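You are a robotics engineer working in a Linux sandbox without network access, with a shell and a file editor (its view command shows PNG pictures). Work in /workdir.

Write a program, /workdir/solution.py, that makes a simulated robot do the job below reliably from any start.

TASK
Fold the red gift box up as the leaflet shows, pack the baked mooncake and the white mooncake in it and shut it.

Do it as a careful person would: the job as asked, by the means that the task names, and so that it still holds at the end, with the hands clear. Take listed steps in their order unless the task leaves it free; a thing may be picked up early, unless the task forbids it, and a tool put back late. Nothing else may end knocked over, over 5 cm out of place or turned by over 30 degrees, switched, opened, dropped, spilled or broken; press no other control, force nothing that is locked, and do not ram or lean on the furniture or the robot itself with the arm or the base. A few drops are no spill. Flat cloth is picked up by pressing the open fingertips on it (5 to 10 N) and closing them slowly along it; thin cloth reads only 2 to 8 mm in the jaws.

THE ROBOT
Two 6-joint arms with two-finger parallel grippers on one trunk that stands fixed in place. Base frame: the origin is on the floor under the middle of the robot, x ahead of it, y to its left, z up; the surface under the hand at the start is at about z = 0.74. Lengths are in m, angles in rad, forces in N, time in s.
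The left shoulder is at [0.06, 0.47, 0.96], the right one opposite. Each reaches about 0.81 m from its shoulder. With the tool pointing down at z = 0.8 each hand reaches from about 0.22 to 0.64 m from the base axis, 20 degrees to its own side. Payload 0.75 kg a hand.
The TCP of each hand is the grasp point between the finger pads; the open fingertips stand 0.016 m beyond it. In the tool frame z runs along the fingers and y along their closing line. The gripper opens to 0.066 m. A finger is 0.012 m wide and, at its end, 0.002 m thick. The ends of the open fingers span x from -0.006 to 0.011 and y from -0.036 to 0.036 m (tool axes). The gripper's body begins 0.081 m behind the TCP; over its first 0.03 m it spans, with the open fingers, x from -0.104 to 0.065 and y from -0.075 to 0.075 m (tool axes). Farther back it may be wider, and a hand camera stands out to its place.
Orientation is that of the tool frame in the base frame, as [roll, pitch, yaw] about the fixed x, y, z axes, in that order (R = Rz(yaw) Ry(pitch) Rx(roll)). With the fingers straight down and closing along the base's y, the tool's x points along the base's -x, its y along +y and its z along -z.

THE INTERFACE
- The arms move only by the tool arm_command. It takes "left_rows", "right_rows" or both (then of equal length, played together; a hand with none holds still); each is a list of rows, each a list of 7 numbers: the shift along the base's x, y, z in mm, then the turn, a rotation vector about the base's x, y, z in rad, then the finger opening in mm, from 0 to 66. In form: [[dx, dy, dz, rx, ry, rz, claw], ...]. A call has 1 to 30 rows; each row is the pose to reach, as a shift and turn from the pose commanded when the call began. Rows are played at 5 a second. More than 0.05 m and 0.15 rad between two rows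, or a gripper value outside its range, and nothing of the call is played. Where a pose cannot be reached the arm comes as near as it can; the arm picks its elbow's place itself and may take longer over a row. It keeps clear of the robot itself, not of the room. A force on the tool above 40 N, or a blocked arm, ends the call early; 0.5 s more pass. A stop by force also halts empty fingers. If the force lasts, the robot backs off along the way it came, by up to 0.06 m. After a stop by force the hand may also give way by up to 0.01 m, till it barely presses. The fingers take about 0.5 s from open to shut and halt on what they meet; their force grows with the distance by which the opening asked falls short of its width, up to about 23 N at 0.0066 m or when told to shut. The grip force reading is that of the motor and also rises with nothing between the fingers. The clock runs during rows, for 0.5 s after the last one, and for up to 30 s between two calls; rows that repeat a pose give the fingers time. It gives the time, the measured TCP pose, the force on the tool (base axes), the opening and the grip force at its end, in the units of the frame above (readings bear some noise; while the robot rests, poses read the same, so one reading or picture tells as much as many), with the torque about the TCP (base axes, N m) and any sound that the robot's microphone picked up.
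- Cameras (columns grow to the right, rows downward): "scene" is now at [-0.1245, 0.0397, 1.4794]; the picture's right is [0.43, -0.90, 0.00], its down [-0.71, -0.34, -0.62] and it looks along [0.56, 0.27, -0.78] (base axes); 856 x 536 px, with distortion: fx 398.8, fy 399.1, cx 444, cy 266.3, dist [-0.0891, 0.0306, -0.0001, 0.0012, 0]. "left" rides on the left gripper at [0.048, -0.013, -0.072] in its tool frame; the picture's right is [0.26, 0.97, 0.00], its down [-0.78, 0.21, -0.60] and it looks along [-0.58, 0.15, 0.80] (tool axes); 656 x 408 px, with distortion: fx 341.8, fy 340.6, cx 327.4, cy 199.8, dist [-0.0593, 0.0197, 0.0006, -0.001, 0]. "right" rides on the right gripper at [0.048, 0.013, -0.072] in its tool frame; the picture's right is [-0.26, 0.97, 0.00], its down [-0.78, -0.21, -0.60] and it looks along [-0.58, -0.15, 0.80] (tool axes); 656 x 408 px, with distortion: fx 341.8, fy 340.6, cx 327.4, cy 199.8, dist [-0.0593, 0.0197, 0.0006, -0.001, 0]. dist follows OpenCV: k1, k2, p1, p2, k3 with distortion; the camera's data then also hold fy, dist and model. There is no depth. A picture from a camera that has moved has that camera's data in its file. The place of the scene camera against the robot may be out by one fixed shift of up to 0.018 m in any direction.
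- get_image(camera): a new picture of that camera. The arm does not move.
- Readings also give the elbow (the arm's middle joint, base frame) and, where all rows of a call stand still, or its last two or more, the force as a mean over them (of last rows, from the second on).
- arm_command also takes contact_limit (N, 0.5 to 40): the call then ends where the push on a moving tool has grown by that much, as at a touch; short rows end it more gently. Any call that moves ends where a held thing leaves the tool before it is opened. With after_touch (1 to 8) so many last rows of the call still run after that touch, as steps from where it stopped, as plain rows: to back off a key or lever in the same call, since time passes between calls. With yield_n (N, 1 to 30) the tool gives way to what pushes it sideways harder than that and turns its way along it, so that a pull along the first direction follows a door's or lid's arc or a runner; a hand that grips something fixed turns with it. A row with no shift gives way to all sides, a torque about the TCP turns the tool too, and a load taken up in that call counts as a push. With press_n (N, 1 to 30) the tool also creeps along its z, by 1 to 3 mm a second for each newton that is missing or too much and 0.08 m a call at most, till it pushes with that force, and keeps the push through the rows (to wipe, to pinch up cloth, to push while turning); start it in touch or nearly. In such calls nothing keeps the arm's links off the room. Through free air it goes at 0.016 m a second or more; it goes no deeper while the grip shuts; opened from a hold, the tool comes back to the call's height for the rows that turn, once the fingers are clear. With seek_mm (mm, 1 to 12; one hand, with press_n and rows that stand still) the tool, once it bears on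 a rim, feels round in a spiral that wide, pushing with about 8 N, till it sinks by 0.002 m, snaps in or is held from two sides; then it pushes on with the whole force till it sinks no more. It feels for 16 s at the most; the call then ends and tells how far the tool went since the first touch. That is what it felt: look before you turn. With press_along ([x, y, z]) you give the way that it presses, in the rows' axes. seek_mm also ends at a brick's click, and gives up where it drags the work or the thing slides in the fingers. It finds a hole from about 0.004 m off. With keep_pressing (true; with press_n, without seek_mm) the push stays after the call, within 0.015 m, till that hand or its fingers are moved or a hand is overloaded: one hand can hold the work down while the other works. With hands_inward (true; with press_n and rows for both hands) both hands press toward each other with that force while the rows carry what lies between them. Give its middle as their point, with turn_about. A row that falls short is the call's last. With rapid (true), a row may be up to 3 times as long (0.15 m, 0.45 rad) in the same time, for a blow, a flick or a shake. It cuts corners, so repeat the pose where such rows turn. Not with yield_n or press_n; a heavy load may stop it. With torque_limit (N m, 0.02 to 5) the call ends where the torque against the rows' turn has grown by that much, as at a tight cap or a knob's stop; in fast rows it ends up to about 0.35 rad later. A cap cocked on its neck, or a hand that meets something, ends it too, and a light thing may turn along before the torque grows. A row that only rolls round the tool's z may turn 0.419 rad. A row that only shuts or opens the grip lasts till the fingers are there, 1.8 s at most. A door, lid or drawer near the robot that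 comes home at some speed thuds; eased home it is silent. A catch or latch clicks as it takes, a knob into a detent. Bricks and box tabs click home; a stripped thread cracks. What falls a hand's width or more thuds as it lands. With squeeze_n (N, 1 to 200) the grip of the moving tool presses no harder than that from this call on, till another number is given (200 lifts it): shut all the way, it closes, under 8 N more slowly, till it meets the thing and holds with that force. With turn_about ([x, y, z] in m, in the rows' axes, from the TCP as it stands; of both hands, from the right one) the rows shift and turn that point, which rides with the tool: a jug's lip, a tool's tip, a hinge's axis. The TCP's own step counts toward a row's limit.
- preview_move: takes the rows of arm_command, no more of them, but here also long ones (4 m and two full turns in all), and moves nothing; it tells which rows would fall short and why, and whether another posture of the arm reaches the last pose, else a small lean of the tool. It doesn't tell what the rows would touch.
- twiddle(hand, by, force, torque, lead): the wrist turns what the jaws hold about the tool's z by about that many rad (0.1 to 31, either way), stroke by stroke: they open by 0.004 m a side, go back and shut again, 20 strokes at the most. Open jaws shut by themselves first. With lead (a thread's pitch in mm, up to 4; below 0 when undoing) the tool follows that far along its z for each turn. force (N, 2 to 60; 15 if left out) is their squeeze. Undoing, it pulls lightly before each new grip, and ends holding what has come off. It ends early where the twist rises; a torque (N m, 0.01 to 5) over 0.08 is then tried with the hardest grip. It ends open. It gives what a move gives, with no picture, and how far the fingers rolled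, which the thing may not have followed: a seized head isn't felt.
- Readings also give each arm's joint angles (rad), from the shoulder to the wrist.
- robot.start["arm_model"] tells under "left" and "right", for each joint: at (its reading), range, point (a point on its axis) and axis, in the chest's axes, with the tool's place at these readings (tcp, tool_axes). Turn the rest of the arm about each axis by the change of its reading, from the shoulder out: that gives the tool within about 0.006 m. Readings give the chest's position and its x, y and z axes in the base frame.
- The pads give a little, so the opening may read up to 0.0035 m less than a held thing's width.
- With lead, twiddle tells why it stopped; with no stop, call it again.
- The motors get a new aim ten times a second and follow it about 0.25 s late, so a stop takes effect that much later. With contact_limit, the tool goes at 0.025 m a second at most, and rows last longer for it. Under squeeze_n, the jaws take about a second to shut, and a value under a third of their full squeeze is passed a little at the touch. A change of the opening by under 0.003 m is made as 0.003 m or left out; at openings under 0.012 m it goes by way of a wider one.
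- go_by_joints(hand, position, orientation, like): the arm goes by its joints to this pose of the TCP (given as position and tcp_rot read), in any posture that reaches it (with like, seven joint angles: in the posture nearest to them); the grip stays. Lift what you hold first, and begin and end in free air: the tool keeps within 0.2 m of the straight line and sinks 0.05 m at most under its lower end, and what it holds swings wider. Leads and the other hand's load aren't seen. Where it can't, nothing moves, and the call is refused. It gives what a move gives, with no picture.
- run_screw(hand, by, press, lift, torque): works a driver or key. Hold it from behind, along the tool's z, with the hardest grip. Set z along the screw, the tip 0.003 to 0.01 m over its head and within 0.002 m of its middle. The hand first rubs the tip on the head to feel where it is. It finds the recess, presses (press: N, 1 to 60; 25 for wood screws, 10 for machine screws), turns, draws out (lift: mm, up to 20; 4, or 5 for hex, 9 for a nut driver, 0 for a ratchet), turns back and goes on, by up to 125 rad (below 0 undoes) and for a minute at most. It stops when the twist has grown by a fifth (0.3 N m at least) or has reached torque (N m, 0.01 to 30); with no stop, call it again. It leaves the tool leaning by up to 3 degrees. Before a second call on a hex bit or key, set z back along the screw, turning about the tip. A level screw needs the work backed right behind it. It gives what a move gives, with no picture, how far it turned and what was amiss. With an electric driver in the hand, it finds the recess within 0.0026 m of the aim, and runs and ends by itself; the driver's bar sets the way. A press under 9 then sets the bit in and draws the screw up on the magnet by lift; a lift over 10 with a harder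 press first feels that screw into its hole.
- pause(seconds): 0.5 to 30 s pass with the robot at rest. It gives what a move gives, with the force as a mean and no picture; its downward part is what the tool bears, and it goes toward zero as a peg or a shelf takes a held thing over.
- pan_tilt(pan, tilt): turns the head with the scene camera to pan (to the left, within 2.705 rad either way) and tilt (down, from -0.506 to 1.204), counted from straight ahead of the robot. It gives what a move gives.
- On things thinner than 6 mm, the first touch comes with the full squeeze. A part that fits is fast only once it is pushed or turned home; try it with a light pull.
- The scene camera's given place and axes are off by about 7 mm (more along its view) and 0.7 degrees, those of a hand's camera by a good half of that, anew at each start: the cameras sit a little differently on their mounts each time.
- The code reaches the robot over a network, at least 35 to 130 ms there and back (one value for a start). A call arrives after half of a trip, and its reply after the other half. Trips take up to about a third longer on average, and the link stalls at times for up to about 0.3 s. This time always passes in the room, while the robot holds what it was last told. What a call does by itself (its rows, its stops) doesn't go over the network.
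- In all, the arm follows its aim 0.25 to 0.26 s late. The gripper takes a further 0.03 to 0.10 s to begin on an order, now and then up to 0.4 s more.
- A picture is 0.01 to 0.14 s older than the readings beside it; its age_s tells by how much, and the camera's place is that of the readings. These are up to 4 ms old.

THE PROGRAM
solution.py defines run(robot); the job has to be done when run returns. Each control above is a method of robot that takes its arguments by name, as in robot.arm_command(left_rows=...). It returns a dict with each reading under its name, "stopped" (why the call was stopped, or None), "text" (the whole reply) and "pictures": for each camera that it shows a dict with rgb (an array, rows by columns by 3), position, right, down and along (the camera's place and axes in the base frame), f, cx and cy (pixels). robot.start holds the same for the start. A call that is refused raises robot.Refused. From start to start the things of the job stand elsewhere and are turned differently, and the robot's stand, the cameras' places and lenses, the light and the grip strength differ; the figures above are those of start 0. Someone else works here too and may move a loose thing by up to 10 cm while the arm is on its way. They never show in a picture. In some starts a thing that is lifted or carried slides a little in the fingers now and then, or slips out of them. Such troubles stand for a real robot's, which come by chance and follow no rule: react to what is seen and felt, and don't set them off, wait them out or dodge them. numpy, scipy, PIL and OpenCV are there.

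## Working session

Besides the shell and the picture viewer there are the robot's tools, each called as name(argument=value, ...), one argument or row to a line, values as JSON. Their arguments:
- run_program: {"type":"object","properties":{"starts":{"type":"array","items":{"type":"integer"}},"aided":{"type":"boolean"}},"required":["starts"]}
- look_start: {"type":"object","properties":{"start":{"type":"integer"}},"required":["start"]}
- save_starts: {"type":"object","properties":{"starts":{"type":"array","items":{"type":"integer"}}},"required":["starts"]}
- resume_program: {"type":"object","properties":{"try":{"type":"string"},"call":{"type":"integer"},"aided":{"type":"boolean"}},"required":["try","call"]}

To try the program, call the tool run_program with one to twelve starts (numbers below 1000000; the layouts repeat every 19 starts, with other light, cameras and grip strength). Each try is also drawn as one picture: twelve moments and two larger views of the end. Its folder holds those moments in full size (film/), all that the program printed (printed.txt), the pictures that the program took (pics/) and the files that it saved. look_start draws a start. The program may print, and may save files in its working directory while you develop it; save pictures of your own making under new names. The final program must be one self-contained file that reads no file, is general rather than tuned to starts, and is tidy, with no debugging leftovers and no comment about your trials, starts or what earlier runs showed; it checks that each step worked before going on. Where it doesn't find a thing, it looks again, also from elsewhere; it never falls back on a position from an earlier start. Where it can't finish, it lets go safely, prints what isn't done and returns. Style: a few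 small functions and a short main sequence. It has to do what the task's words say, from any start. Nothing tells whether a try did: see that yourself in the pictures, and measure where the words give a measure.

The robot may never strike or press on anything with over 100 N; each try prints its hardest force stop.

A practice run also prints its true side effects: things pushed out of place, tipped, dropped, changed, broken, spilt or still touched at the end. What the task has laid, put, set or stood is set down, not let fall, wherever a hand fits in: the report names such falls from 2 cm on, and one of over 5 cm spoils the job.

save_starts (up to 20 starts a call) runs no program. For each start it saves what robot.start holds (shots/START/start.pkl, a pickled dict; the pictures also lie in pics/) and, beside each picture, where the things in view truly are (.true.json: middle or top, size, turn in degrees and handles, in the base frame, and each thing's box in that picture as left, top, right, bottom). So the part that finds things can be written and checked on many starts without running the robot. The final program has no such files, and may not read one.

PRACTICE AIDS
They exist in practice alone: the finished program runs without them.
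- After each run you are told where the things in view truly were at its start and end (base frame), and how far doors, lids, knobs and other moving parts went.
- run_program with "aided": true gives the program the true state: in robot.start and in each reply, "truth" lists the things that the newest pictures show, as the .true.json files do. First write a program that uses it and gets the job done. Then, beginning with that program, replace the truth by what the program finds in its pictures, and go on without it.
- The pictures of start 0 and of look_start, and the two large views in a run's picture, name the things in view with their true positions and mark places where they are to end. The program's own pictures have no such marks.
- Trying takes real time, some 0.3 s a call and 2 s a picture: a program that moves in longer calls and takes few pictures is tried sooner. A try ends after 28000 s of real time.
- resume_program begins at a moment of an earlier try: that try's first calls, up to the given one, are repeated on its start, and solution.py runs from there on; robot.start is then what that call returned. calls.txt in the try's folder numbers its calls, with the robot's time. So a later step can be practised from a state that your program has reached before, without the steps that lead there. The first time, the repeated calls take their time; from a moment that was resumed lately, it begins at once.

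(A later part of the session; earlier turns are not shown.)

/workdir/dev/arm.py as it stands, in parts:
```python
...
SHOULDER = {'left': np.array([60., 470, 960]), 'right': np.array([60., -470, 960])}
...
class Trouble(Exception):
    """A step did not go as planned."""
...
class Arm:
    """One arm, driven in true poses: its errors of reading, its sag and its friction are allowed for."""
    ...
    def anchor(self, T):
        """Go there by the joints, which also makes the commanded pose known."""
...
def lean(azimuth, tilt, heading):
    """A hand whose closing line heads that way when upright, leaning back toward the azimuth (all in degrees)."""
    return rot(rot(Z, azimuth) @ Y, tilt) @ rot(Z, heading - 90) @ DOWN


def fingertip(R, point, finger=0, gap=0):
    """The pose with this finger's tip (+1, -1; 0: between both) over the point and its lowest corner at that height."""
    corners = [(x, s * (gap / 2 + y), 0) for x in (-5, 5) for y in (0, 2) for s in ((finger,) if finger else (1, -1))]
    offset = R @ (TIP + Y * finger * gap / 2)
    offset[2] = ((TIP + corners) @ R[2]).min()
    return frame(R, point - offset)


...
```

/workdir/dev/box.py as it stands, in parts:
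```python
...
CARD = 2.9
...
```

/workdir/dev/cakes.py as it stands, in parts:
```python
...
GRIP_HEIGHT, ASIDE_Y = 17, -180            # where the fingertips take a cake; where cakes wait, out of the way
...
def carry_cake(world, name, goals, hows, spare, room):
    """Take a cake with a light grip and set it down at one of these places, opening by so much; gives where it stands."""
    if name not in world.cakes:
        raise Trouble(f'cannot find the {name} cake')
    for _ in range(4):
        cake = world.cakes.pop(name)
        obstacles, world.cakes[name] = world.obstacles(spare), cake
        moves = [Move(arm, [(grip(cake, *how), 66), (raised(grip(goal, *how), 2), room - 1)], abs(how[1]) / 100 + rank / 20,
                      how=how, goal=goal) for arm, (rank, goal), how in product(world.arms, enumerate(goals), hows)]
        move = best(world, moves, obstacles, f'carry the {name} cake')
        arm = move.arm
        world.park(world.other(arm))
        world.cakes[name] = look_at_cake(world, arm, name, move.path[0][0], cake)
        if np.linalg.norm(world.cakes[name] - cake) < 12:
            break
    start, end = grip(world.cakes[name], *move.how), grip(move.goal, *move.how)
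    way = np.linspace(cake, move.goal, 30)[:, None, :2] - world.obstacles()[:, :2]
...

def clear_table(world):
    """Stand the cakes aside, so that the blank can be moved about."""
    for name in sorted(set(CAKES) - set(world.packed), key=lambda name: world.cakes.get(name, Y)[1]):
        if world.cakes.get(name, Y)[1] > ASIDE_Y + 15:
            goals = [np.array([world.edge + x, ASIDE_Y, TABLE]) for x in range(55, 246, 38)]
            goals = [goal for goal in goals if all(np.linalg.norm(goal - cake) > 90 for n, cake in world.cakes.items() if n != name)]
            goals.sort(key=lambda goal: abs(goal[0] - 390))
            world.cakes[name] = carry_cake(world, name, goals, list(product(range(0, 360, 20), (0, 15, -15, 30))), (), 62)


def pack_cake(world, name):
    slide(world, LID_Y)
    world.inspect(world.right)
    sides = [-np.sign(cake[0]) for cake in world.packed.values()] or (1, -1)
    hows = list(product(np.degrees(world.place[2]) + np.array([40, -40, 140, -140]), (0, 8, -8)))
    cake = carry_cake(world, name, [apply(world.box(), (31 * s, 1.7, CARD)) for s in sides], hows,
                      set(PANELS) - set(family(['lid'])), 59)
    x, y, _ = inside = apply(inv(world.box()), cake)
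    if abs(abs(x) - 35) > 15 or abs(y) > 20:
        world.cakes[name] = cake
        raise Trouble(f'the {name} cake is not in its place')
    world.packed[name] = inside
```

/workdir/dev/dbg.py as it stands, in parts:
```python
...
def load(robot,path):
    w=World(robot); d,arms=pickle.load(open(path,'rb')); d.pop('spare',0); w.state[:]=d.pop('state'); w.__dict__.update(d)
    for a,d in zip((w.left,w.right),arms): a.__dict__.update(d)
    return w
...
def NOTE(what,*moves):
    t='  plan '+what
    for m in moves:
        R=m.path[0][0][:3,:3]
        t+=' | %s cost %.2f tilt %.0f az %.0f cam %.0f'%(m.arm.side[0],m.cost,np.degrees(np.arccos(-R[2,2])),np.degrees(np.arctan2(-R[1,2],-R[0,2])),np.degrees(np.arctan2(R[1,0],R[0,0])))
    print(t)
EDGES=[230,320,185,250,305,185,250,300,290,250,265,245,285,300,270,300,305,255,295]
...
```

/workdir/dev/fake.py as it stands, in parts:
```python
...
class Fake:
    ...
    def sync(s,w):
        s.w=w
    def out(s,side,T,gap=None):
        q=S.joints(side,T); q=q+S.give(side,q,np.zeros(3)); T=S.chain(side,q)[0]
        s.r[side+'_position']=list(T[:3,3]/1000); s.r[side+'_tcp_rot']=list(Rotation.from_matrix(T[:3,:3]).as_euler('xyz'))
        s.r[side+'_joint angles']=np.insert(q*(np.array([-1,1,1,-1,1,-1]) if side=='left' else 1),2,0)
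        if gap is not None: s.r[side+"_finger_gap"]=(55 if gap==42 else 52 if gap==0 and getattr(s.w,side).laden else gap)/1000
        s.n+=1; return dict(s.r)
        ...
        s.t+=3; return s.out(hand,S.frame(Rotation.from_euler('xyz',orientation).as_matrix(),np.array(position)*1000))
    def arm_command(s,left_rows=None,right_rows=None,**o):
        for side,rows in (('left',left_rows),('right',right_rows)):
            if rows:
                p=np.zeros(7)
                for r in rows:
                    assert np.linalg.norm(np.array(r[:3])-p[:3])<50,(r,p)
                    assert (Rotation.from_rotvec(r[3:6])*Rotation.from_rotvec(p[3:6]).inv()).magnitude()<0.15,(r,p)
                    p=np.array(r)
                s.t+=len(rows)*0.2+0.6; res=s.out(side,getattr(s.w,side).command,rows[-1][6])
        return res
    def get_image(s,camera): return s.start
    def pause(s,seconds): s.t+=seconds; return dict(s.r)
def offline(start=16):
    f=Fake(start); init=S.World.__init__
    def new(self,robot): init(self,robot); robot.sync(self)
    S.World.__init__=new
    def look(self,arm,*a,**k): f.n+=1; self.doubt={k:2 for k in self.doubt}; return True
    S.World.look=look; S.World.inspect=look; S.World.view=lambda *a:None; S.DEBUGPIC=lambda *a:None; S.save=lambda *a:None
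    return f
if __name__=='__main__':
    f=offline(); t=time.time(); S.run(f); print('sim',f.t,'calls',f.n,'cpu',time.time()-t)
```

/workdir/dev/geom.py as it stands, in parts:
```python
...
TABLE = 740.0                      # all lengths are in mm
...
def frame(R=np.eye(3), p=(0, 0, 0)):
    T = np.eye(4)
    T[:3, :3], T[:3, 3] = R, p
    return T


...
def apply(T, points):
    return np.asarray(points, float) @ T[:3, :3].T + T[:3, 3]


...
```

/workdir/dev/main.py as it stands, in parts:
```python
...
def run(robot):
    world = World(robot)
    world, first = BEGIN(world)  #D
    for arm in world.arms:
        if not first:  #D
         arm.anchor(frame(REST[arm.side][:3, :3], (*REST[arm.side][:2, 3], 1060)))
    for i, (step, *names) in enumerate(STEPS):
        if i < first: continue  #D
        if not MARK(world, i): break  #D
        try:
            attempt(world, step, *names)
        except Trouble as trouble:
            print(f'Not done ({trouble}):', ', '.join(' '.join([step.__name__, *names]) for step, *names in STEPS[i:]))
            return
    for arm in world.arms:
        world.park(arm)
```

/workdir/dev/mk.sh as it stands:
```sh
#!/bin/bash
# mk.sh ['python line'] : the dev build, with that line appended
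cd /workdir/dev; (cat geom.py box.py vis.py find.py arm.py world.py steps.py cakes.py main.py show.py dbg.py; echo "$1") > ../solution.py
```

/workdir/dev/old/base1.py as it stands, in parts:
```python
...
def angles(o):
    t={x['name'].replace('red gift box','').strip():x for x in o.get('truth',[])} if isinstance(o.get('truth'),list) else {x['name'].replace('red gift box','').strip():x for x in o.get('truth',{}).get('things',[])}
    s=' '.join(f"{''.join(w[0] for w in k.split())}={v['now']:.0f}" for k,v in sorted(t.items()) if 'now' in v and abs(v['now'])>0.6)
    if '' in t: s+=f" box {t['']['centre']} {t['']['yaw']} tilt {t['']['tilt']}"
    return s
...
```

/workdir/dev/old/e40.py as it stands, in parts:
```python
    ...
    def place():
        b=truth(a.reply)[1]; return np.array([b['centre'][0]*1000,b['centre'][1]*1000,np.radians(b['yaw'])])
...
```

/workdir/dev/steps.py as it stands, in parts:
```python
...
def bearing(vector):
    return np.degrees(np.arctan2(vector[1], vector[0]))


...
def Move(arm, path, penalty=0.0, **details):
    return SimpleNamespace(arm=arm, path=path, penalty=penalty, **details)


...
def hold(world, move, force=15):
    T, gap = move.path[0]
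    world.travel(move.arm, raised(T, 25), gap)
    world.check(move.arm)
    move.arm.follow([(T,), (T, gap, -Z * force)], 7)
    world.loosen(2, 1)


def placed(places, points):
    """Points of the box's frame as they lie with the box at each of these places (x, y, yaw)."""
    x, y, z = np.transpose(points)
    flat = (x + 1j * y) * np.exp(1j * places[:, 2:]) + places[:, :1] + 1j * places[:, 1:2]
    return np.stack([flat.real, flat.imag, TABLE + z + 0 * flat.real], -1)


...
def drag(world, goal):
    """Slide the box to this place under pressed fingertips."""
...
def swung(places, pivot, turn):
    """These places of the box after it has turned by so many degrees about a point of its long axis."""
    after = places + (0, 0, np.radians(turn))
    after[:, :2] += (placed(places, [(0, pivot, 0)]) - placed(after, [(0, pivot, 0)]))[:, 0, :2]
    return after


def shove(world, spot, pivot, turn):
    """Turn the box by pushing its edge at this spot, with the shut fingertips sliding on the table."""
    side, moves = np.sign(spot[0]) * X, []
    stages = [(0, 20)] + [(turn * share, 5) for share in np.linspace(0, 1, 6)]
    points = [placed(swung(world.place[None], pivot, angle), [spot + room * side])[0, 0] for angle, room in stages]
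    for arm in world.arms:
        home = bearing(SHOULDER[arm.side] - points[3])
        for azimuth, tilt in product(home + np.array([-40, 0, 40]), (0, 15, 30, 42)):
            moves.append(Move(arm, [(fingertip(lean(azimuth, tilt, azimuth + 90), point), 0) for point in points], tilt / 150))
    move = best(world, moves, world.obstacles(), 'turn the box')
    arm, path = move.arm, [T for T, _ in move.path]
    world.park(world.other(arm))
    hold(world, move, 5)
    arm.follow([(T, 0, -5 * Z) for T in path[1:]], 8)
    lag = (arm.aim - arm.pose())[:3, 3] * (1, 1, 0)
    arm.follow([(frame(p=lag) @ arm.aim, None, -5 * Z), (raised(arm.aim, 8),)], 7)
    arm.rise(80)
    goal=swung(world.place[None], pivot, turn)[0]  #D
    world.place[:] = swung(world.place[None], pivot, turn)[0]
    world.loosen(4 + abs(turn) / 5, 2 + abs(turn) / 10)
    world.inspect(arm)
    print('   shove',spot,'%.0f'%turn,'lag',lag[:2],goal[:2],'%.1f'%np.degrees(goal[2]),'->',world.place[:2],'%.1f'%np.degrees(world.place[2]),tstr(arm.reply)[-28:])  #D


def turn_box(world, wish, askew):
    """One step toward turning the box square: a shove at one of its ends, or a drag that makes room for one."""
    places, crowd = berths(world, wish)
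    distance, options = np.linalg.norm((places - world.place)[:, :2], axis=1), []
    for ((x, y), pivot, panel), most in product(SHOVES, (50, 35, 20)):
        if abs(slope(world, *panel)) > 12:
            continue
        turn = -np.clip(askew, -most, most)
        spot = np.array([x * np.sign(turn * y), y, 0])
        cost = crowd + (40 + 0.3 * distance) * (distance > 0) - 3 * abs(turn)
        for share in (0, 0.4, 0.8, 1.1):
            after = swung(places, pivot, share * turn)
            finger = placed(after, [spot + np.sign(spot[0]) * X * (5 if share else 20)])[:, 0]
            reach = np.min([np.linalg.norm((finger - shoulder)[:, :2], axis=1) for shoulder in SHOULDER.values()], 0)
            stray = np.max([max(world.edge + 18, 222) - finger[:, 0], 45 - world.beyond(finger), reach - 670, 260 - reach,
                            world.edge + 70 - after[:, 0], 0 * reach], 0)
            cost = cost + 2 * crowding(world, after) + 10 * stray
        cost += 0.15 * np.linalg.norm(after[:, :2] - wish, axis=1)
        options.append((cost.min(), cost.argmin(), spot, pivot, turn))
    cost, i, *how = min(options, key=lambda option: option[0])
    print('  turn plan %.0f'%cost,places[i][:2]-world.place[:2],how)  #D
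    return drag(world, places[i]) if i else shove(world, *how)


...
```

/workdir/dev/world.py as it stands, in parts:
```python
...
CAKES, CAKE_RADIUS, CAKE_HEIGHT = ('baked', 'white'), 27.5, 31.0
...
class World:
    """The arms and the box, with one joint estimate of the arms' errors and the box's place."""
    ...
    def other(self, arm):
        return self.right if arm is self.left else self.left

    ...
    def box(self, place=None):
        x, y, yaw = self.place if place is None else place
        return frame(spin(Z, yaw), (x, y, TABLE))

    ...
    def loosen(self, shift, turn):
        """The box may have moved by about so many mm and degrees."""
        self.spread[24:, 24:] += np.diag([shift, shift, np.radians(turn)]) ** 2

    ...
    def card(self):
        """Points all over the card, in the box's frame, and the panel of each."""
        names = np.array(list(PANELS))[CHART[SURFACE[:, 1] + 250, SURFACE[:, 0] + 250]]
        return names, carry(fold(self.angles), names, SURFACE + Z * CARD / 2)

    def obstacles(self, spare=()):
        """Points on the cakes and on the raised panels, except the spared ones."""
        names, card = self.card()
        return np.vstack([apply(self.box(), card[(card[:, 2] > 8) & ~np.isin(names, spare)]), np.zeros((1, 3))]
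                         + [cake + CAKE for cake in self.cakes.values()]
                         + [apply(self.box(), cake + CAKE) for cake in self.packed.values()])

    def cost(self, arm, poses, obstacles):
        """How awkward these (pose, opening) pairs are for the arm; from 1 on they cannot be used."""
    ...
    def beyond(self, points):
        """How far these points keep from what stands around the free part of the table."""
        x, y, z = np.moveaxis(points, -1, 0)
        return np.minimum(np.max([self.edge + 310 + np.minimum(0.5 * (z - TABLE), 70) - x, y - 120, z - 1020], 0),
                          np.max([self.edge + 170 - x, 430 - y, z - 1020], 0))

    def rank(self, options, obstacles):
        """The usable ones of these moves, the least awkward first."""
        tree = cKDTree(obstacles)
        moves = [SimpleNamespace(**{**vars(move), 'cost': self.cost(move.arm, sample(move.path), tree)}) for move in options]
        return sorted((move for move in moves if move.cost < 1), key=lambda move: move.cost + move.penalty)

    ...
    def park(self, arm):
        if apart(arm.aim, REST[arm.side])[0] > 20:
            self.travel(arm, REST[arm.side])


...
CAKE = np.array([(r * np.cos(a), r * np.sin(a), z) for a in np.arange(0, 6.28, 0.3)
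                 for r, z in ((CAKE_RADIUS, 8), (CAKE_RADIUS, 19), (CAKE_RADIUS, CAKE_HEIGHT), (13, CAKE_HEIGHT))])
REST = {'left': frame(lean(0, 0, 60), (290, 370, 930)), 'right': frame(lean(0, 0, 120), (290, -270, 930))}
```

```bash
cd /workdir/dev; python3 - <<'E'
s=open('main.py').read()
s=s.replace("arm.anchor(frame(REST[arm.side][:3, :3], (*REST[arm.side][:2, 3], 1060)))","arm.anchor(REST[arm.side])")
open('main.py','w').write(s)
s=open('fake.py').read()
i=s.index('def offline')
s=s[:i]+'''def offline(start=16):
    import json
    f=Fake(start); init=S.World.__init__
    def new(self,robot): init(self,robot); robot.sync(self)
    S.World.__init__=new
    def look(self,arm,*a,**k):
        f.n+=1; f.pics+=1; self.doubt={k:2 for k in self.doubt}; self.spread[24:,24:]=np.diag([1,1,1e-4])
        for n in a:
            if n.startswith('wing'): self.angles[n]=max(self.angles[n],96) if self.angles[n]>80 else self.angles[n]
        return True
    def survey(self):
        P=json.load(open('/workdir/dev/trueposes.json'))[start]
        t={c['name']:c for c in json.load(open(f'/workdir/shots/{start}/pics/000_scene.true.json'))['things']}
        if not self.cakes and not self.packed:
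            self.place[:]=P[0]*1000,P[1]*1000,P[2]; self.cakes={n:np.array([*t[n+' mooncake']['centre'][:2],.74])*1000 for n in S.CAKES}
        self.loosen(18,4)
    f.pics=0
    S.World.look=look; S.World.survey=survey; S.Arm.view=lambda *a:None; S.DEBUGPIC=lambda *a:None; S.save=lambda *a:None
    S.search_cake=lambda v,b,around,r:around; S.table_front=lambda v:S.EDGES[start]; S.tstr=lambda o:''; S.rep=lambda *a:None
    return f
if __name__=='__main__':
    f=offline(int(sys.argv[1]) if sys.argv[1:] else 16); t=time.time()
    if sys.argv[2:]: S.LAST=int(sys.argv[2])
    S.run(f); print('sim',f.t,'calls',f.n,'pics',f.pics,'cpu',time.time()-t)
'''
s=s.replace("52 if gap==0 and getattr(s.w,side).laden else gap","52 if gap==0 and s.soft else gap").replace("    def arm_command(s,left_rows=None,right_rows=None,**o):\n","    soft=False\n    def arm_command(s,left_rows=None,right_rows=None,**o):\n        s.soft=o.get('squeeze_n',4 if s.soft else 0)==4\n        s.r['heard']='click click' if o.get('squeeze_n')==8 else None\n")
s=s.replace("s.t+=seconds; return dict(s.r)","s.t+=seconds; return dict(s.r,time_s=s.t)")
open('fake.py','w').write(s)
E
./mk.sh; cd /tmp; timeout 550 python3 /workdir/dev/fake.py 1 2>&1 | grep -v "^ \(seat\|shut\|tilt\|open\|press\|rolled\)\|before\|seen\|prised\|^\[" | cut -c1-150 | head -150
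```

```text
== 0 get_bearings t=6 cpu 1 wall 0
calib left [True, True, True, True, True] [0. 0. 0. 0. 0. 0.] [0. 0. 0.] [438.1 277.8] -101.2 
calib right [True, True] [0. 0. 0. 0. 0. 0.] [0. 0. 0.] [438.1 277.8] -101.2 
== 1 lay_out t=45 cpu 1 wall 1
  plan carry the baked cake | r cost 0.86 tilt 30 az -110 cam 70
   grip 52.0 0.0 height 12.0
   grip 52.0 0.0 true None
  plan carry the white cake | r cost 0.50 tilt 30 az -90 cam 90
   grip 52.0 0.0 height 12.0
   grip 52.0 0.0 true None
  turn plan 42 [-48. -36.] [array([ 66., 215.,   0.]), -57, np.float64(20.0)]
  plan slide the box | l cost 0.16 tilt 40 az -157 cam 23
   drag [-48. -36.] [390.1 241.8] -101.2 -> [390.1 241.8] -101.2 
  turn plan -16 [0. 0.] [array([ 66., 215.,   0.]), -57, np.float64(20.0)]
  plan turn the box | l cost 0.68 tilt 30 az 111 cam -69
   shove [ 66. 215.   0.] 20 lag [ 2.9 -3.7] [390.5 261.6] -81.2 -> [390.5 261.6] -81.2 
  turn plan 82 [ 12. -48.] [array([ 66., 215.,   0.]), -57, np.float64(20.0)]
  plan slide the box | l cost 0.16 tilt 40 az -162 cam 18
   drag [ 12. -48.] [402.5 213.6] -81.2 -> [402.5 213.6] -81.2 
  turn plan 28 [0. 0.] [array([ 66., 215.,   0.]), -57, np.float64(20.0)]
  plan turn the box | l cost 0.86 tilt 30 az -164 cam 16
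   shove [ 66. 215.   0.] 20 lag [ 2.5 -4.1] [396.2 232.4] -61.2 -> [396.2 232.4] -61.2 
  turn plan 15 [ 36. -84.] [array([ 66., 215.,   0.]), -57, np.float64(50.0)]
  plan slide the box | l cost 0.23 tilt 40 az -165 cam 15
   drag [ 36. -84.] [432.2 148.4] -61.2 -> [432.2 148.4] -61.2 
  turn plan -11 [0. 0.] [array([ 66., 215.,   0.]), -57, np.float64(50.0)]
TROUBLE lay_out () no room to turn the box | 
  turn plan -11 [0. 0.] [array([ 66., 215.,   0.]), -57, np.float64(50.0)]
TROUBLE lay_out () no room to turn the box | 
  turn plan -11 [0. 0.] [array([ 66., 215.,   0.]), -57, np.float64(50.0)]
TROUBLE lay_out () no room to turn the box | 
  turn plan -11 [0. 0.] [array([ 66., 215.,   0.]), -57, np.float64(50.0)]
TROUBLE lay_out () no room to turn the box | 
Not done (no room to turn the box): lay_out, lift_edge top, crease side+, crease side-, fold_ear fear+, fold_ear bear+, fold_ear fear-, fold_ear bear-
sim 197.61000000000016 calls 125 pics 22 cpu 21.822047233581543
```

```bash
cd /workdir/dev; cat > ed.py <<'E'
def sub(path, pairs):
    s=open('/workdir/dev/'+path).read()
    for a,b in pairs:
        assert s.count(a)==1,(path,a,s.count(a))
        s=s.replace(a,b)
    open('/workdir/dev/'+path,'w').write(s)
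def cut(path,start,end,new):
    s=open('/workdir/dev/'+path).read(); i=s.index(start); j=s.index(end,i) if end else len(s)
    open('/workdir/dev/'+path,'w').write(s[:i]+new+s[j:])
E
python3 - <<'E'
from ed import *
cut('steps.py',"def shove(world","    arm, path = move.arm, [T for T, _ in move.path]\n    world.park(world.other(arm))\n    hold(world, move, 5)",'''def shoves(world, place, spot, pivot, turn):
    """The usable ways for shut fingertips to slide on the table and push this spot of the blank's edge round."""
    stages, moves = [(0, 20)] + [(turn * share, 5) for share in np.linspace(0, 1, 6)], []
    points = [placed(swung(place[None], pivot, angle), [spot + room * np.sign(spot[0]) * X])[0, 0] for angle, room in stages]
    for arm, swing, more in product(world.arms, (0, -40, 40), (0, 10, -10)):
        homes = [SHOULDER[arm.side] - point for point in points]
        turns = [lean(bearing(home) + swing, np.interp(np.hypot(*home[:2]), (480, 690), (3, 30)) + more, bearing(home) + 90)
                 for home in homes]
        moves.append(Move(arm, [(fingertip(R, point), 0) for R, point in zip(turns, points)], abs(swing) / 300))
    return world.rank(moves, world.obstacles())


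def shove(world, move, spot, pivot, turn):
    NOTE('shove', move)  #D
''')
sub('steps.py',[("""    cost, i, *how = min(options, key=lambda option: option[0])
    print('  turn plan %.0f'%cost,places[i][:2]-world.place[:2],how)  #D
    return drag(world, places[i]) if i else shove(world, *how)
""","""    for cost, i, *how in sorted(options, key=lambda option: option[0]):
        for move in shoves(world, places[i], *how):
            print('  turn plan %.0f'%cost,places[i][:2]-world.place[:2],how)  #D
            return drag(world, places[i]) if i else shove(world, move, *how)
    raise Trouble('no room to turn the box')
"""),
("        options.append((cost.min(), cost.argmin(), spot, pivot, turn))\n","        options += [(cost[i], i, spot, pivot, turn) for i in cost.argsort()[:8]]\n")])
cut('cakes.py',"def clear_table","def pack_cake",'''def clear_table(world):
    """Stand the cakes aside, so that the blank can be moved about; a far one is handed on from arm to arm."""
    hows = list(product(range(0, 360, 20), (0, 15, -15, 30, -30)))
    for name in sorted(set(CAKES) - set(world.packed), key=lambda name: world.cakes.get(name, Y)[1]) * 2:
        if world.cakes.get(name, Y)[1] > ASIDE_Y + 15:
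            taken = np.vstack([apply(world.box(), world.card()[1])] + [cake + CAKE for n, cake in world.cakes.items() if n != name])
            goals = [np.array([world.edge + x, y, TABLE]) for y in (ASIDE_Y, -20) for x in range(55, 246, 38)]
            goals = [(goal, abs(goal[0] - 390) / 800 + (goal[1] > ASIDE_Y)) for goal in goals
                     if np.linalg.norm((taken - goal)[:, :2], axis=1).min() > 62]
            world.cakes[name] = carry_cake(world, name, goals, hows, (), 62)


''')
sub('cakes.py',[("abs(how[1]) / 100 + rank / 20,","abs(how[1]) / 100 + penalty,"),("for arm, (rank, goal), how in product(world.arms, enumerate(goals), hows)]","for arm, (goal, penalty), how in product(world.arms, goals, hows)]"),
("[apply(world.box(), (31 * s, 1.7, CARD)) for s in sides]","[(apply(world.box(), (31 * s, 1.7, CARD)), 0) for s in sides]")])
E
./mk.sh; cd /tmp; for s in 0 2 5 13; do (timeout 280 python3 /workdir/dev/fake.py $s 1 > f$s.txt 2>&1 &) ; done; sleep 45; grep -h "shove \[\|drag\|TROUBLE\|sim \|calib\|Error\|carry" f0.txt f2.txt f5.txt f13.txt | sed 's/->.*//; s/\[0. 0. 0. 0.*//; s/lag \[[^]]*\]//' | cut -c1-150
```

```text
calib left [True, True, True, True, True] 
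calib right [True, True] 
  plan carry the baked cake | r cost 0.25 tilt 15 az -90 cam 90
  plan carry the white cake | r cost 0.53 tilt 15 az -70 cam 110
   drag [  0. -72.] [369.9 257.5] 56.1 
   shove [  77. -138.    0.] -50  [282.3 204.7] 6.1 
   drag [  48. -156.] [330.3  48.7] 6.1 
calib right [True, True, True, True, True] 
calib left [True, True, True, True, True] 
sim 196.73000000000005 calls 109 pics 27 cpu 21.23926019668579
calib left [True, True, True] 
calib right [True] 
  plan carry the white cake | r cost 0.32 tilt 15 az -90 cam 90
  plan carry the baked cake | r cost 0.80 tilt 30 az -110 cam 70
   drag [-108. -108.] [460.8 239.4] 70.8 
   shove [  77. -138.    0.] -50  [389.5 166. ] 20.8 
   drag [ 36. -24.] [425.5 142. ] 20.8 
   shove [  77. -138.    0.] -21  [382.5 134.1] -0.0 
   drag [ 22.5 -84.1] [405.  50.] -0.0 
calib right [True, True, True, True, True] 
calib left [True, True, True, True, True] 
sim 192.13000000000008 calls 112 pics 28 cpu 32.691105127334595
```

```bash
cd /tmp; sleep 20; for f in f0 f5; do grep -h "shove \[\|drag\|TROUBLE\|sim \|calib\|Error\|carry\|turn plan" $f.txt | sed 's/->.*//; s/\[0. 0. 0. 0.*//; s/lag \[[^]]*\]//' | cut -c1-150 | head -24; echo; done
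```

```text
calib left [True, True, True, True, True] 
calib right [True, True, True] 
  plan carry the white cake | r cost 0.22 tilt 0 az -180 cam 90
  plan carry the baked cake | r cost 0.60 tilt 0 az -180 cam 110
  turn plan 27 [ 12. -24.] [array([-66., 215.,   0.]), -57, np.float64(-20.0)]
   drag [ 12. -24.] [426.4 231.2] 141.2 
  turn plan -27 [0. 0.] [array([-66., 215.,   0.]), -57, np.float64(-20.0)]
   shove [-66. 215.   0.] -20  [413.4 246.1] 121.2 
  turn plan 75 [48.  0.] [array([-66., 215.,   0.]), -57, np.float64(-20.0)]
   drag [48.  0.] [461.4 246.1] 121.2 
  turn plan 34 [0. 0.] [array([-66., 215.,   0.]), -57, np.float64(-20.0)]
   shove [-66. 215.   0.] -20  [454.2 264.6] 101.2 
  turn plan 112 [-72. -36.] [array([  77., -138.,    0.]), 121, np.float64(-20.0)]
   drag [-72. -36.] [382.2 228.6] 101.2 
  turn plan 37 [0. 0.] [array([  77., -138.,    0.]), 121, np.float64(-20.0)]
   shove [  77. -138.    0.] -20  [383.1 186.6] 81.2 
  turn plan -27 [ 0. 60.] [array([  77., -138.,    0.]), 121, np.float64(-50.0)]
   drag [ 0. 60.] [383.1 246.6] 81.2 
  turn plan -104 [0. 0.] [array([  77., -138.,    0.]), 121, np.float64(-50.0)]
   shove [  77. -138.    0.] -50  [326.2 161.5] 31.2 
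  turn plan 53 [24. 72.] [array([  77., -138.,    0.]), 121, np.float64(-20.0)]
   drag [24. 72.] [350.2 233.5] 31.2 
  turn plan -10 [0. 0.] [array([  77., -138.,    0.]), 121, np.float64(-20.0)]
   shove [  77. -138.    0.] -20  [311.  218.3] 11.2 
```

```bash
cd /tmp; sleep 5; tail -4 f0.txt | cut -c1-150; grep -h "shove \[\|drag\|TROUBLE\|sim \|Error\|turn plan" f5.txt | sed 's/->.*//; s/\[0. 0. 0. 0.*//; s/lag \[[^]]*\]//' | cut -c1-150 | head -24; pgrep -f fake.py | wc -l
```

```text
calib right [True, True, True, True, True] [0. 0. 0. 0. 0. 0.] [0. 0. 0.] [383.5  48. ] -0.0 
calib left [True, True, True, True, True] [0. 0. 0. 0. 0. 0.] [0. 0. 0.] [383.5  48. ] -0.0 
== 2 lift_edge top t=317 cpu 37 wall 51
sim 321.33 calls 181 pics 48 cpu 50.68925714492798
2
```

```bash
cd /tmp; pkill -f fake.py; timeout 60 python3 -u /workdir/dev/fake.py 5 1 2>&1 | grep -h "shove \[\|TROUBLE\|sim \|Error\|turn plan" | sed 's/->.*//; s/\[0. 0. 0. 0.*//; s/lag \[[^]]*\]//' | cut -c1-150 | head -24
```

```text
  turn plan 262 [-48. -84.] [array([ 66., 215.,   0.]), -57, np.float64(20.0)]
  turn plan 159 [0. 0.] [array([ 66., 215.,   0.]), -57, np.float64(20.0)]
  turn plan 159 [0. 0.] [array([ 66., 215.,   0.]), -57, np.float64(20.0)]
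  turn plan 159 [0. 0.] [array([ 66., 215.,   0.]), -57, np.float64(20.0)]
  turn plan 159 [0. 0.] [array([ 66., 215.,   0.]), -57, np.float64(20.0)]
  turn plan 159 [0. 0.] [array([ 66., 215.,   0.]), -57, np.float64(20.0)]
  turn plan 159 [0. 0.] [array([ 66., 215.,   0.]), -57, np.float64(20.0)]
  turn plan 159 [0. 0.] [array([ 66., 215.,   0.]), -57, np.float64(20.0)]
  turn plan 159 [0. 0.] [array([ 66., 215.,   0.]), -57, np.float64(20.0)]
  turn plan 159 [0. 0.] [array([ 66., 215.,   0.]), -57, np.float64(20.0)]
  turn plan 159 [0. 0.] [array([ 66., 215.,   0.]), -57, np.float64(20.0)]
  turn plan 159 [0. 0.] [array([ 66., 215.,   0.]), -57, np.float64(20.0)]
  turn plan 159 [0. 0.] [array([ 66., 215.,   0.]), -57, np.float64(20.0)]
  turn plan 159 [0. 0.] [array([ 66., 215.,   0.]), -57, np.float64(20.0)]
  turn plan 159 [0. 0.] [array([ 66., 215.,   0.]), -57, np.float64(20.0)]
  turn plan 159 [0. 0.] [array([ 66., 215.,   0.]), -57, np.float64(20.0)]
  turn plan 159 [0. 0.] [array([ 66., 215.,   0.]), -57, np.float64(20.0)]
  turn plan 159 [0. 0.] [array([ 66., 215.,   0.]), -57, np.float64(20.0)]
  turn plan 159 [0. 0.] [array([ 66., 215.,   0.]), -57, np.float64(20.0)]
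  turn plan 159 [0. 0.] [array([ 66., 215.,   0.]), -57, np.float64(20.0)]
  turn plan 159 [0. 0.] [array([ 66., 215.,   0.]), -57, np.float64(20.0)]
  turn plan 159 [0. 0.] [array([ 66., 215.,   0.]), -57, np.float64(20.0)]
```

```bash
cd /workdir/dev; python3 - <<'E'
from ed import *
sub('steps.py',[("drag(world, places[i]) if i else","drag(world, places[i]) if distance[i] else")])
E
./mk.sh 'LAST=1'; cd /tmp; timeout 100 python3 -u /workdir/dev/fake.py 5 1 2>&1 | grep -h "TROUBLE\|sim \|Error\|turn plan" | cut -c1-150 | head -24
```

```text
  turn plan 262 [-48. -84.] [array([ 66., 215.,   0.]), -57, np.float64(20.0)]
  turn plan 159 [0. 0.] [array([ 66., 215.,   0.]), -57, np.float64(20.0)]
  turn plan 88 [ 24. -72.] [array([ 66., 215.,   0.]), -57, np.float64(20.0)]
  turn plan 27 [0. 0.] [array([ 66., 215.,   0.]), -57, np.float64(20.0)]
  turn plan -17 [  0. -72.] [array([ 66., 215.,   0.]), -57, np.float64(35.0)]
  turn plan -78 [0. 0.] [array([ 66., 215.,   0.]), -57, np.float64(35.0)]
TROUBLE lay_out () no room to turn the box | 
TROUBLE lay_out () no room to turn the box | 
TROUBLE lay_out () no room to turn the box | 
TROUBLE lay_out () no room to turn the box | 
sim 217.61000000000018 calls 130 pics 24 cpu 28.269636154174805
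```

```bash
cd /workdir/dev; python3 - <<'E'
from ed import *
sub('steps.py',[("45 - world.beyond(finger)","80 - world.beyond(finger)"),
("for arm, swing, more in product(world.arms, (0, -40, 40), (0, 10, -10)):","for arm, swing, more, roll in product(world.arms, (0, -45, 45), (0, 12), (90, 30, 150)):"),
("+ more, bearing(home) + 90)","+ more, bearing(home) + roll)")])
E
./mk.sh 'LAST=1'; cd /tmp; for s in 5 1; do timeout 100 python3 -u /workdir/dev/fake.py $s 1 2>&1 | grep -h "TROUBLE\|sim \|Error\|turn plan" | cut -c1-150 | head -24 > f$s.txt & done; wait; cat f5.txt f1.txt
```

```text
  turn plan 381 [ 72. -60.] [array([ -77., -138.,    0.]), 121, np.float64(20.0)]
  turn plan 254 [0. 0.] [array([ -77., -138.,    0.]), 121, np.float64(20.0)]
  turn plan 173 [-120.  -24.] [array([ 66., 215.,   0.]), -57, np.float64(20.0)]
  turn plan 72 [0. 0.] [array([ 66., 215.,   0.]), -57, np.float64(20.0)]
  turn plan 28 [ 12. -72.] [array([ 66., 215.,   0.]), -57, np.float64(20.0)]
  turn plan -36 [0. 0.] [array([ 66., 215.,   0.]), -57, np.float64(20.0)]
  turn plan -16 [ 12. -60.] [array([ 66., 215.,   0.]), -57, np.float64(31.9588433438844)]
  turn plan -74 [0. 0.] [array([ 66., 215.,   0.]), -57, np.float64(31.9588433438844)]
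sim 266.53 calls 152 pics 39 cpu 24.19238781929016
  turn plan 98 [48. 12.] [array([ -77., -138.,    0.]), 121, np.float64(50.0)]
  turn plan 63 [0. 0.] [array([ -77., -138.,    0.]), 121, np.float64(50.0)]
  turn plan 39 [-96. -36.] [array([ 66., 215.,   0.]), -57, np.float64(20.0)]
  turn plan -42 [0. 0.] [array([ 66., 215.,   0.]), -57, np.float64(20.0)]
  turn plan -25 [ 24. -48.] [array([ 66., 215.,   0.]), -57, np.float64(31.19439645021927)]
  turn plan -81 [0. 0.] [array([ 66., 215.,   0.]), -57, np.float64(31.19439645021927)]
sim 252.73000000000005 calls 143 pics 35 cpu 23.795230865478516
```

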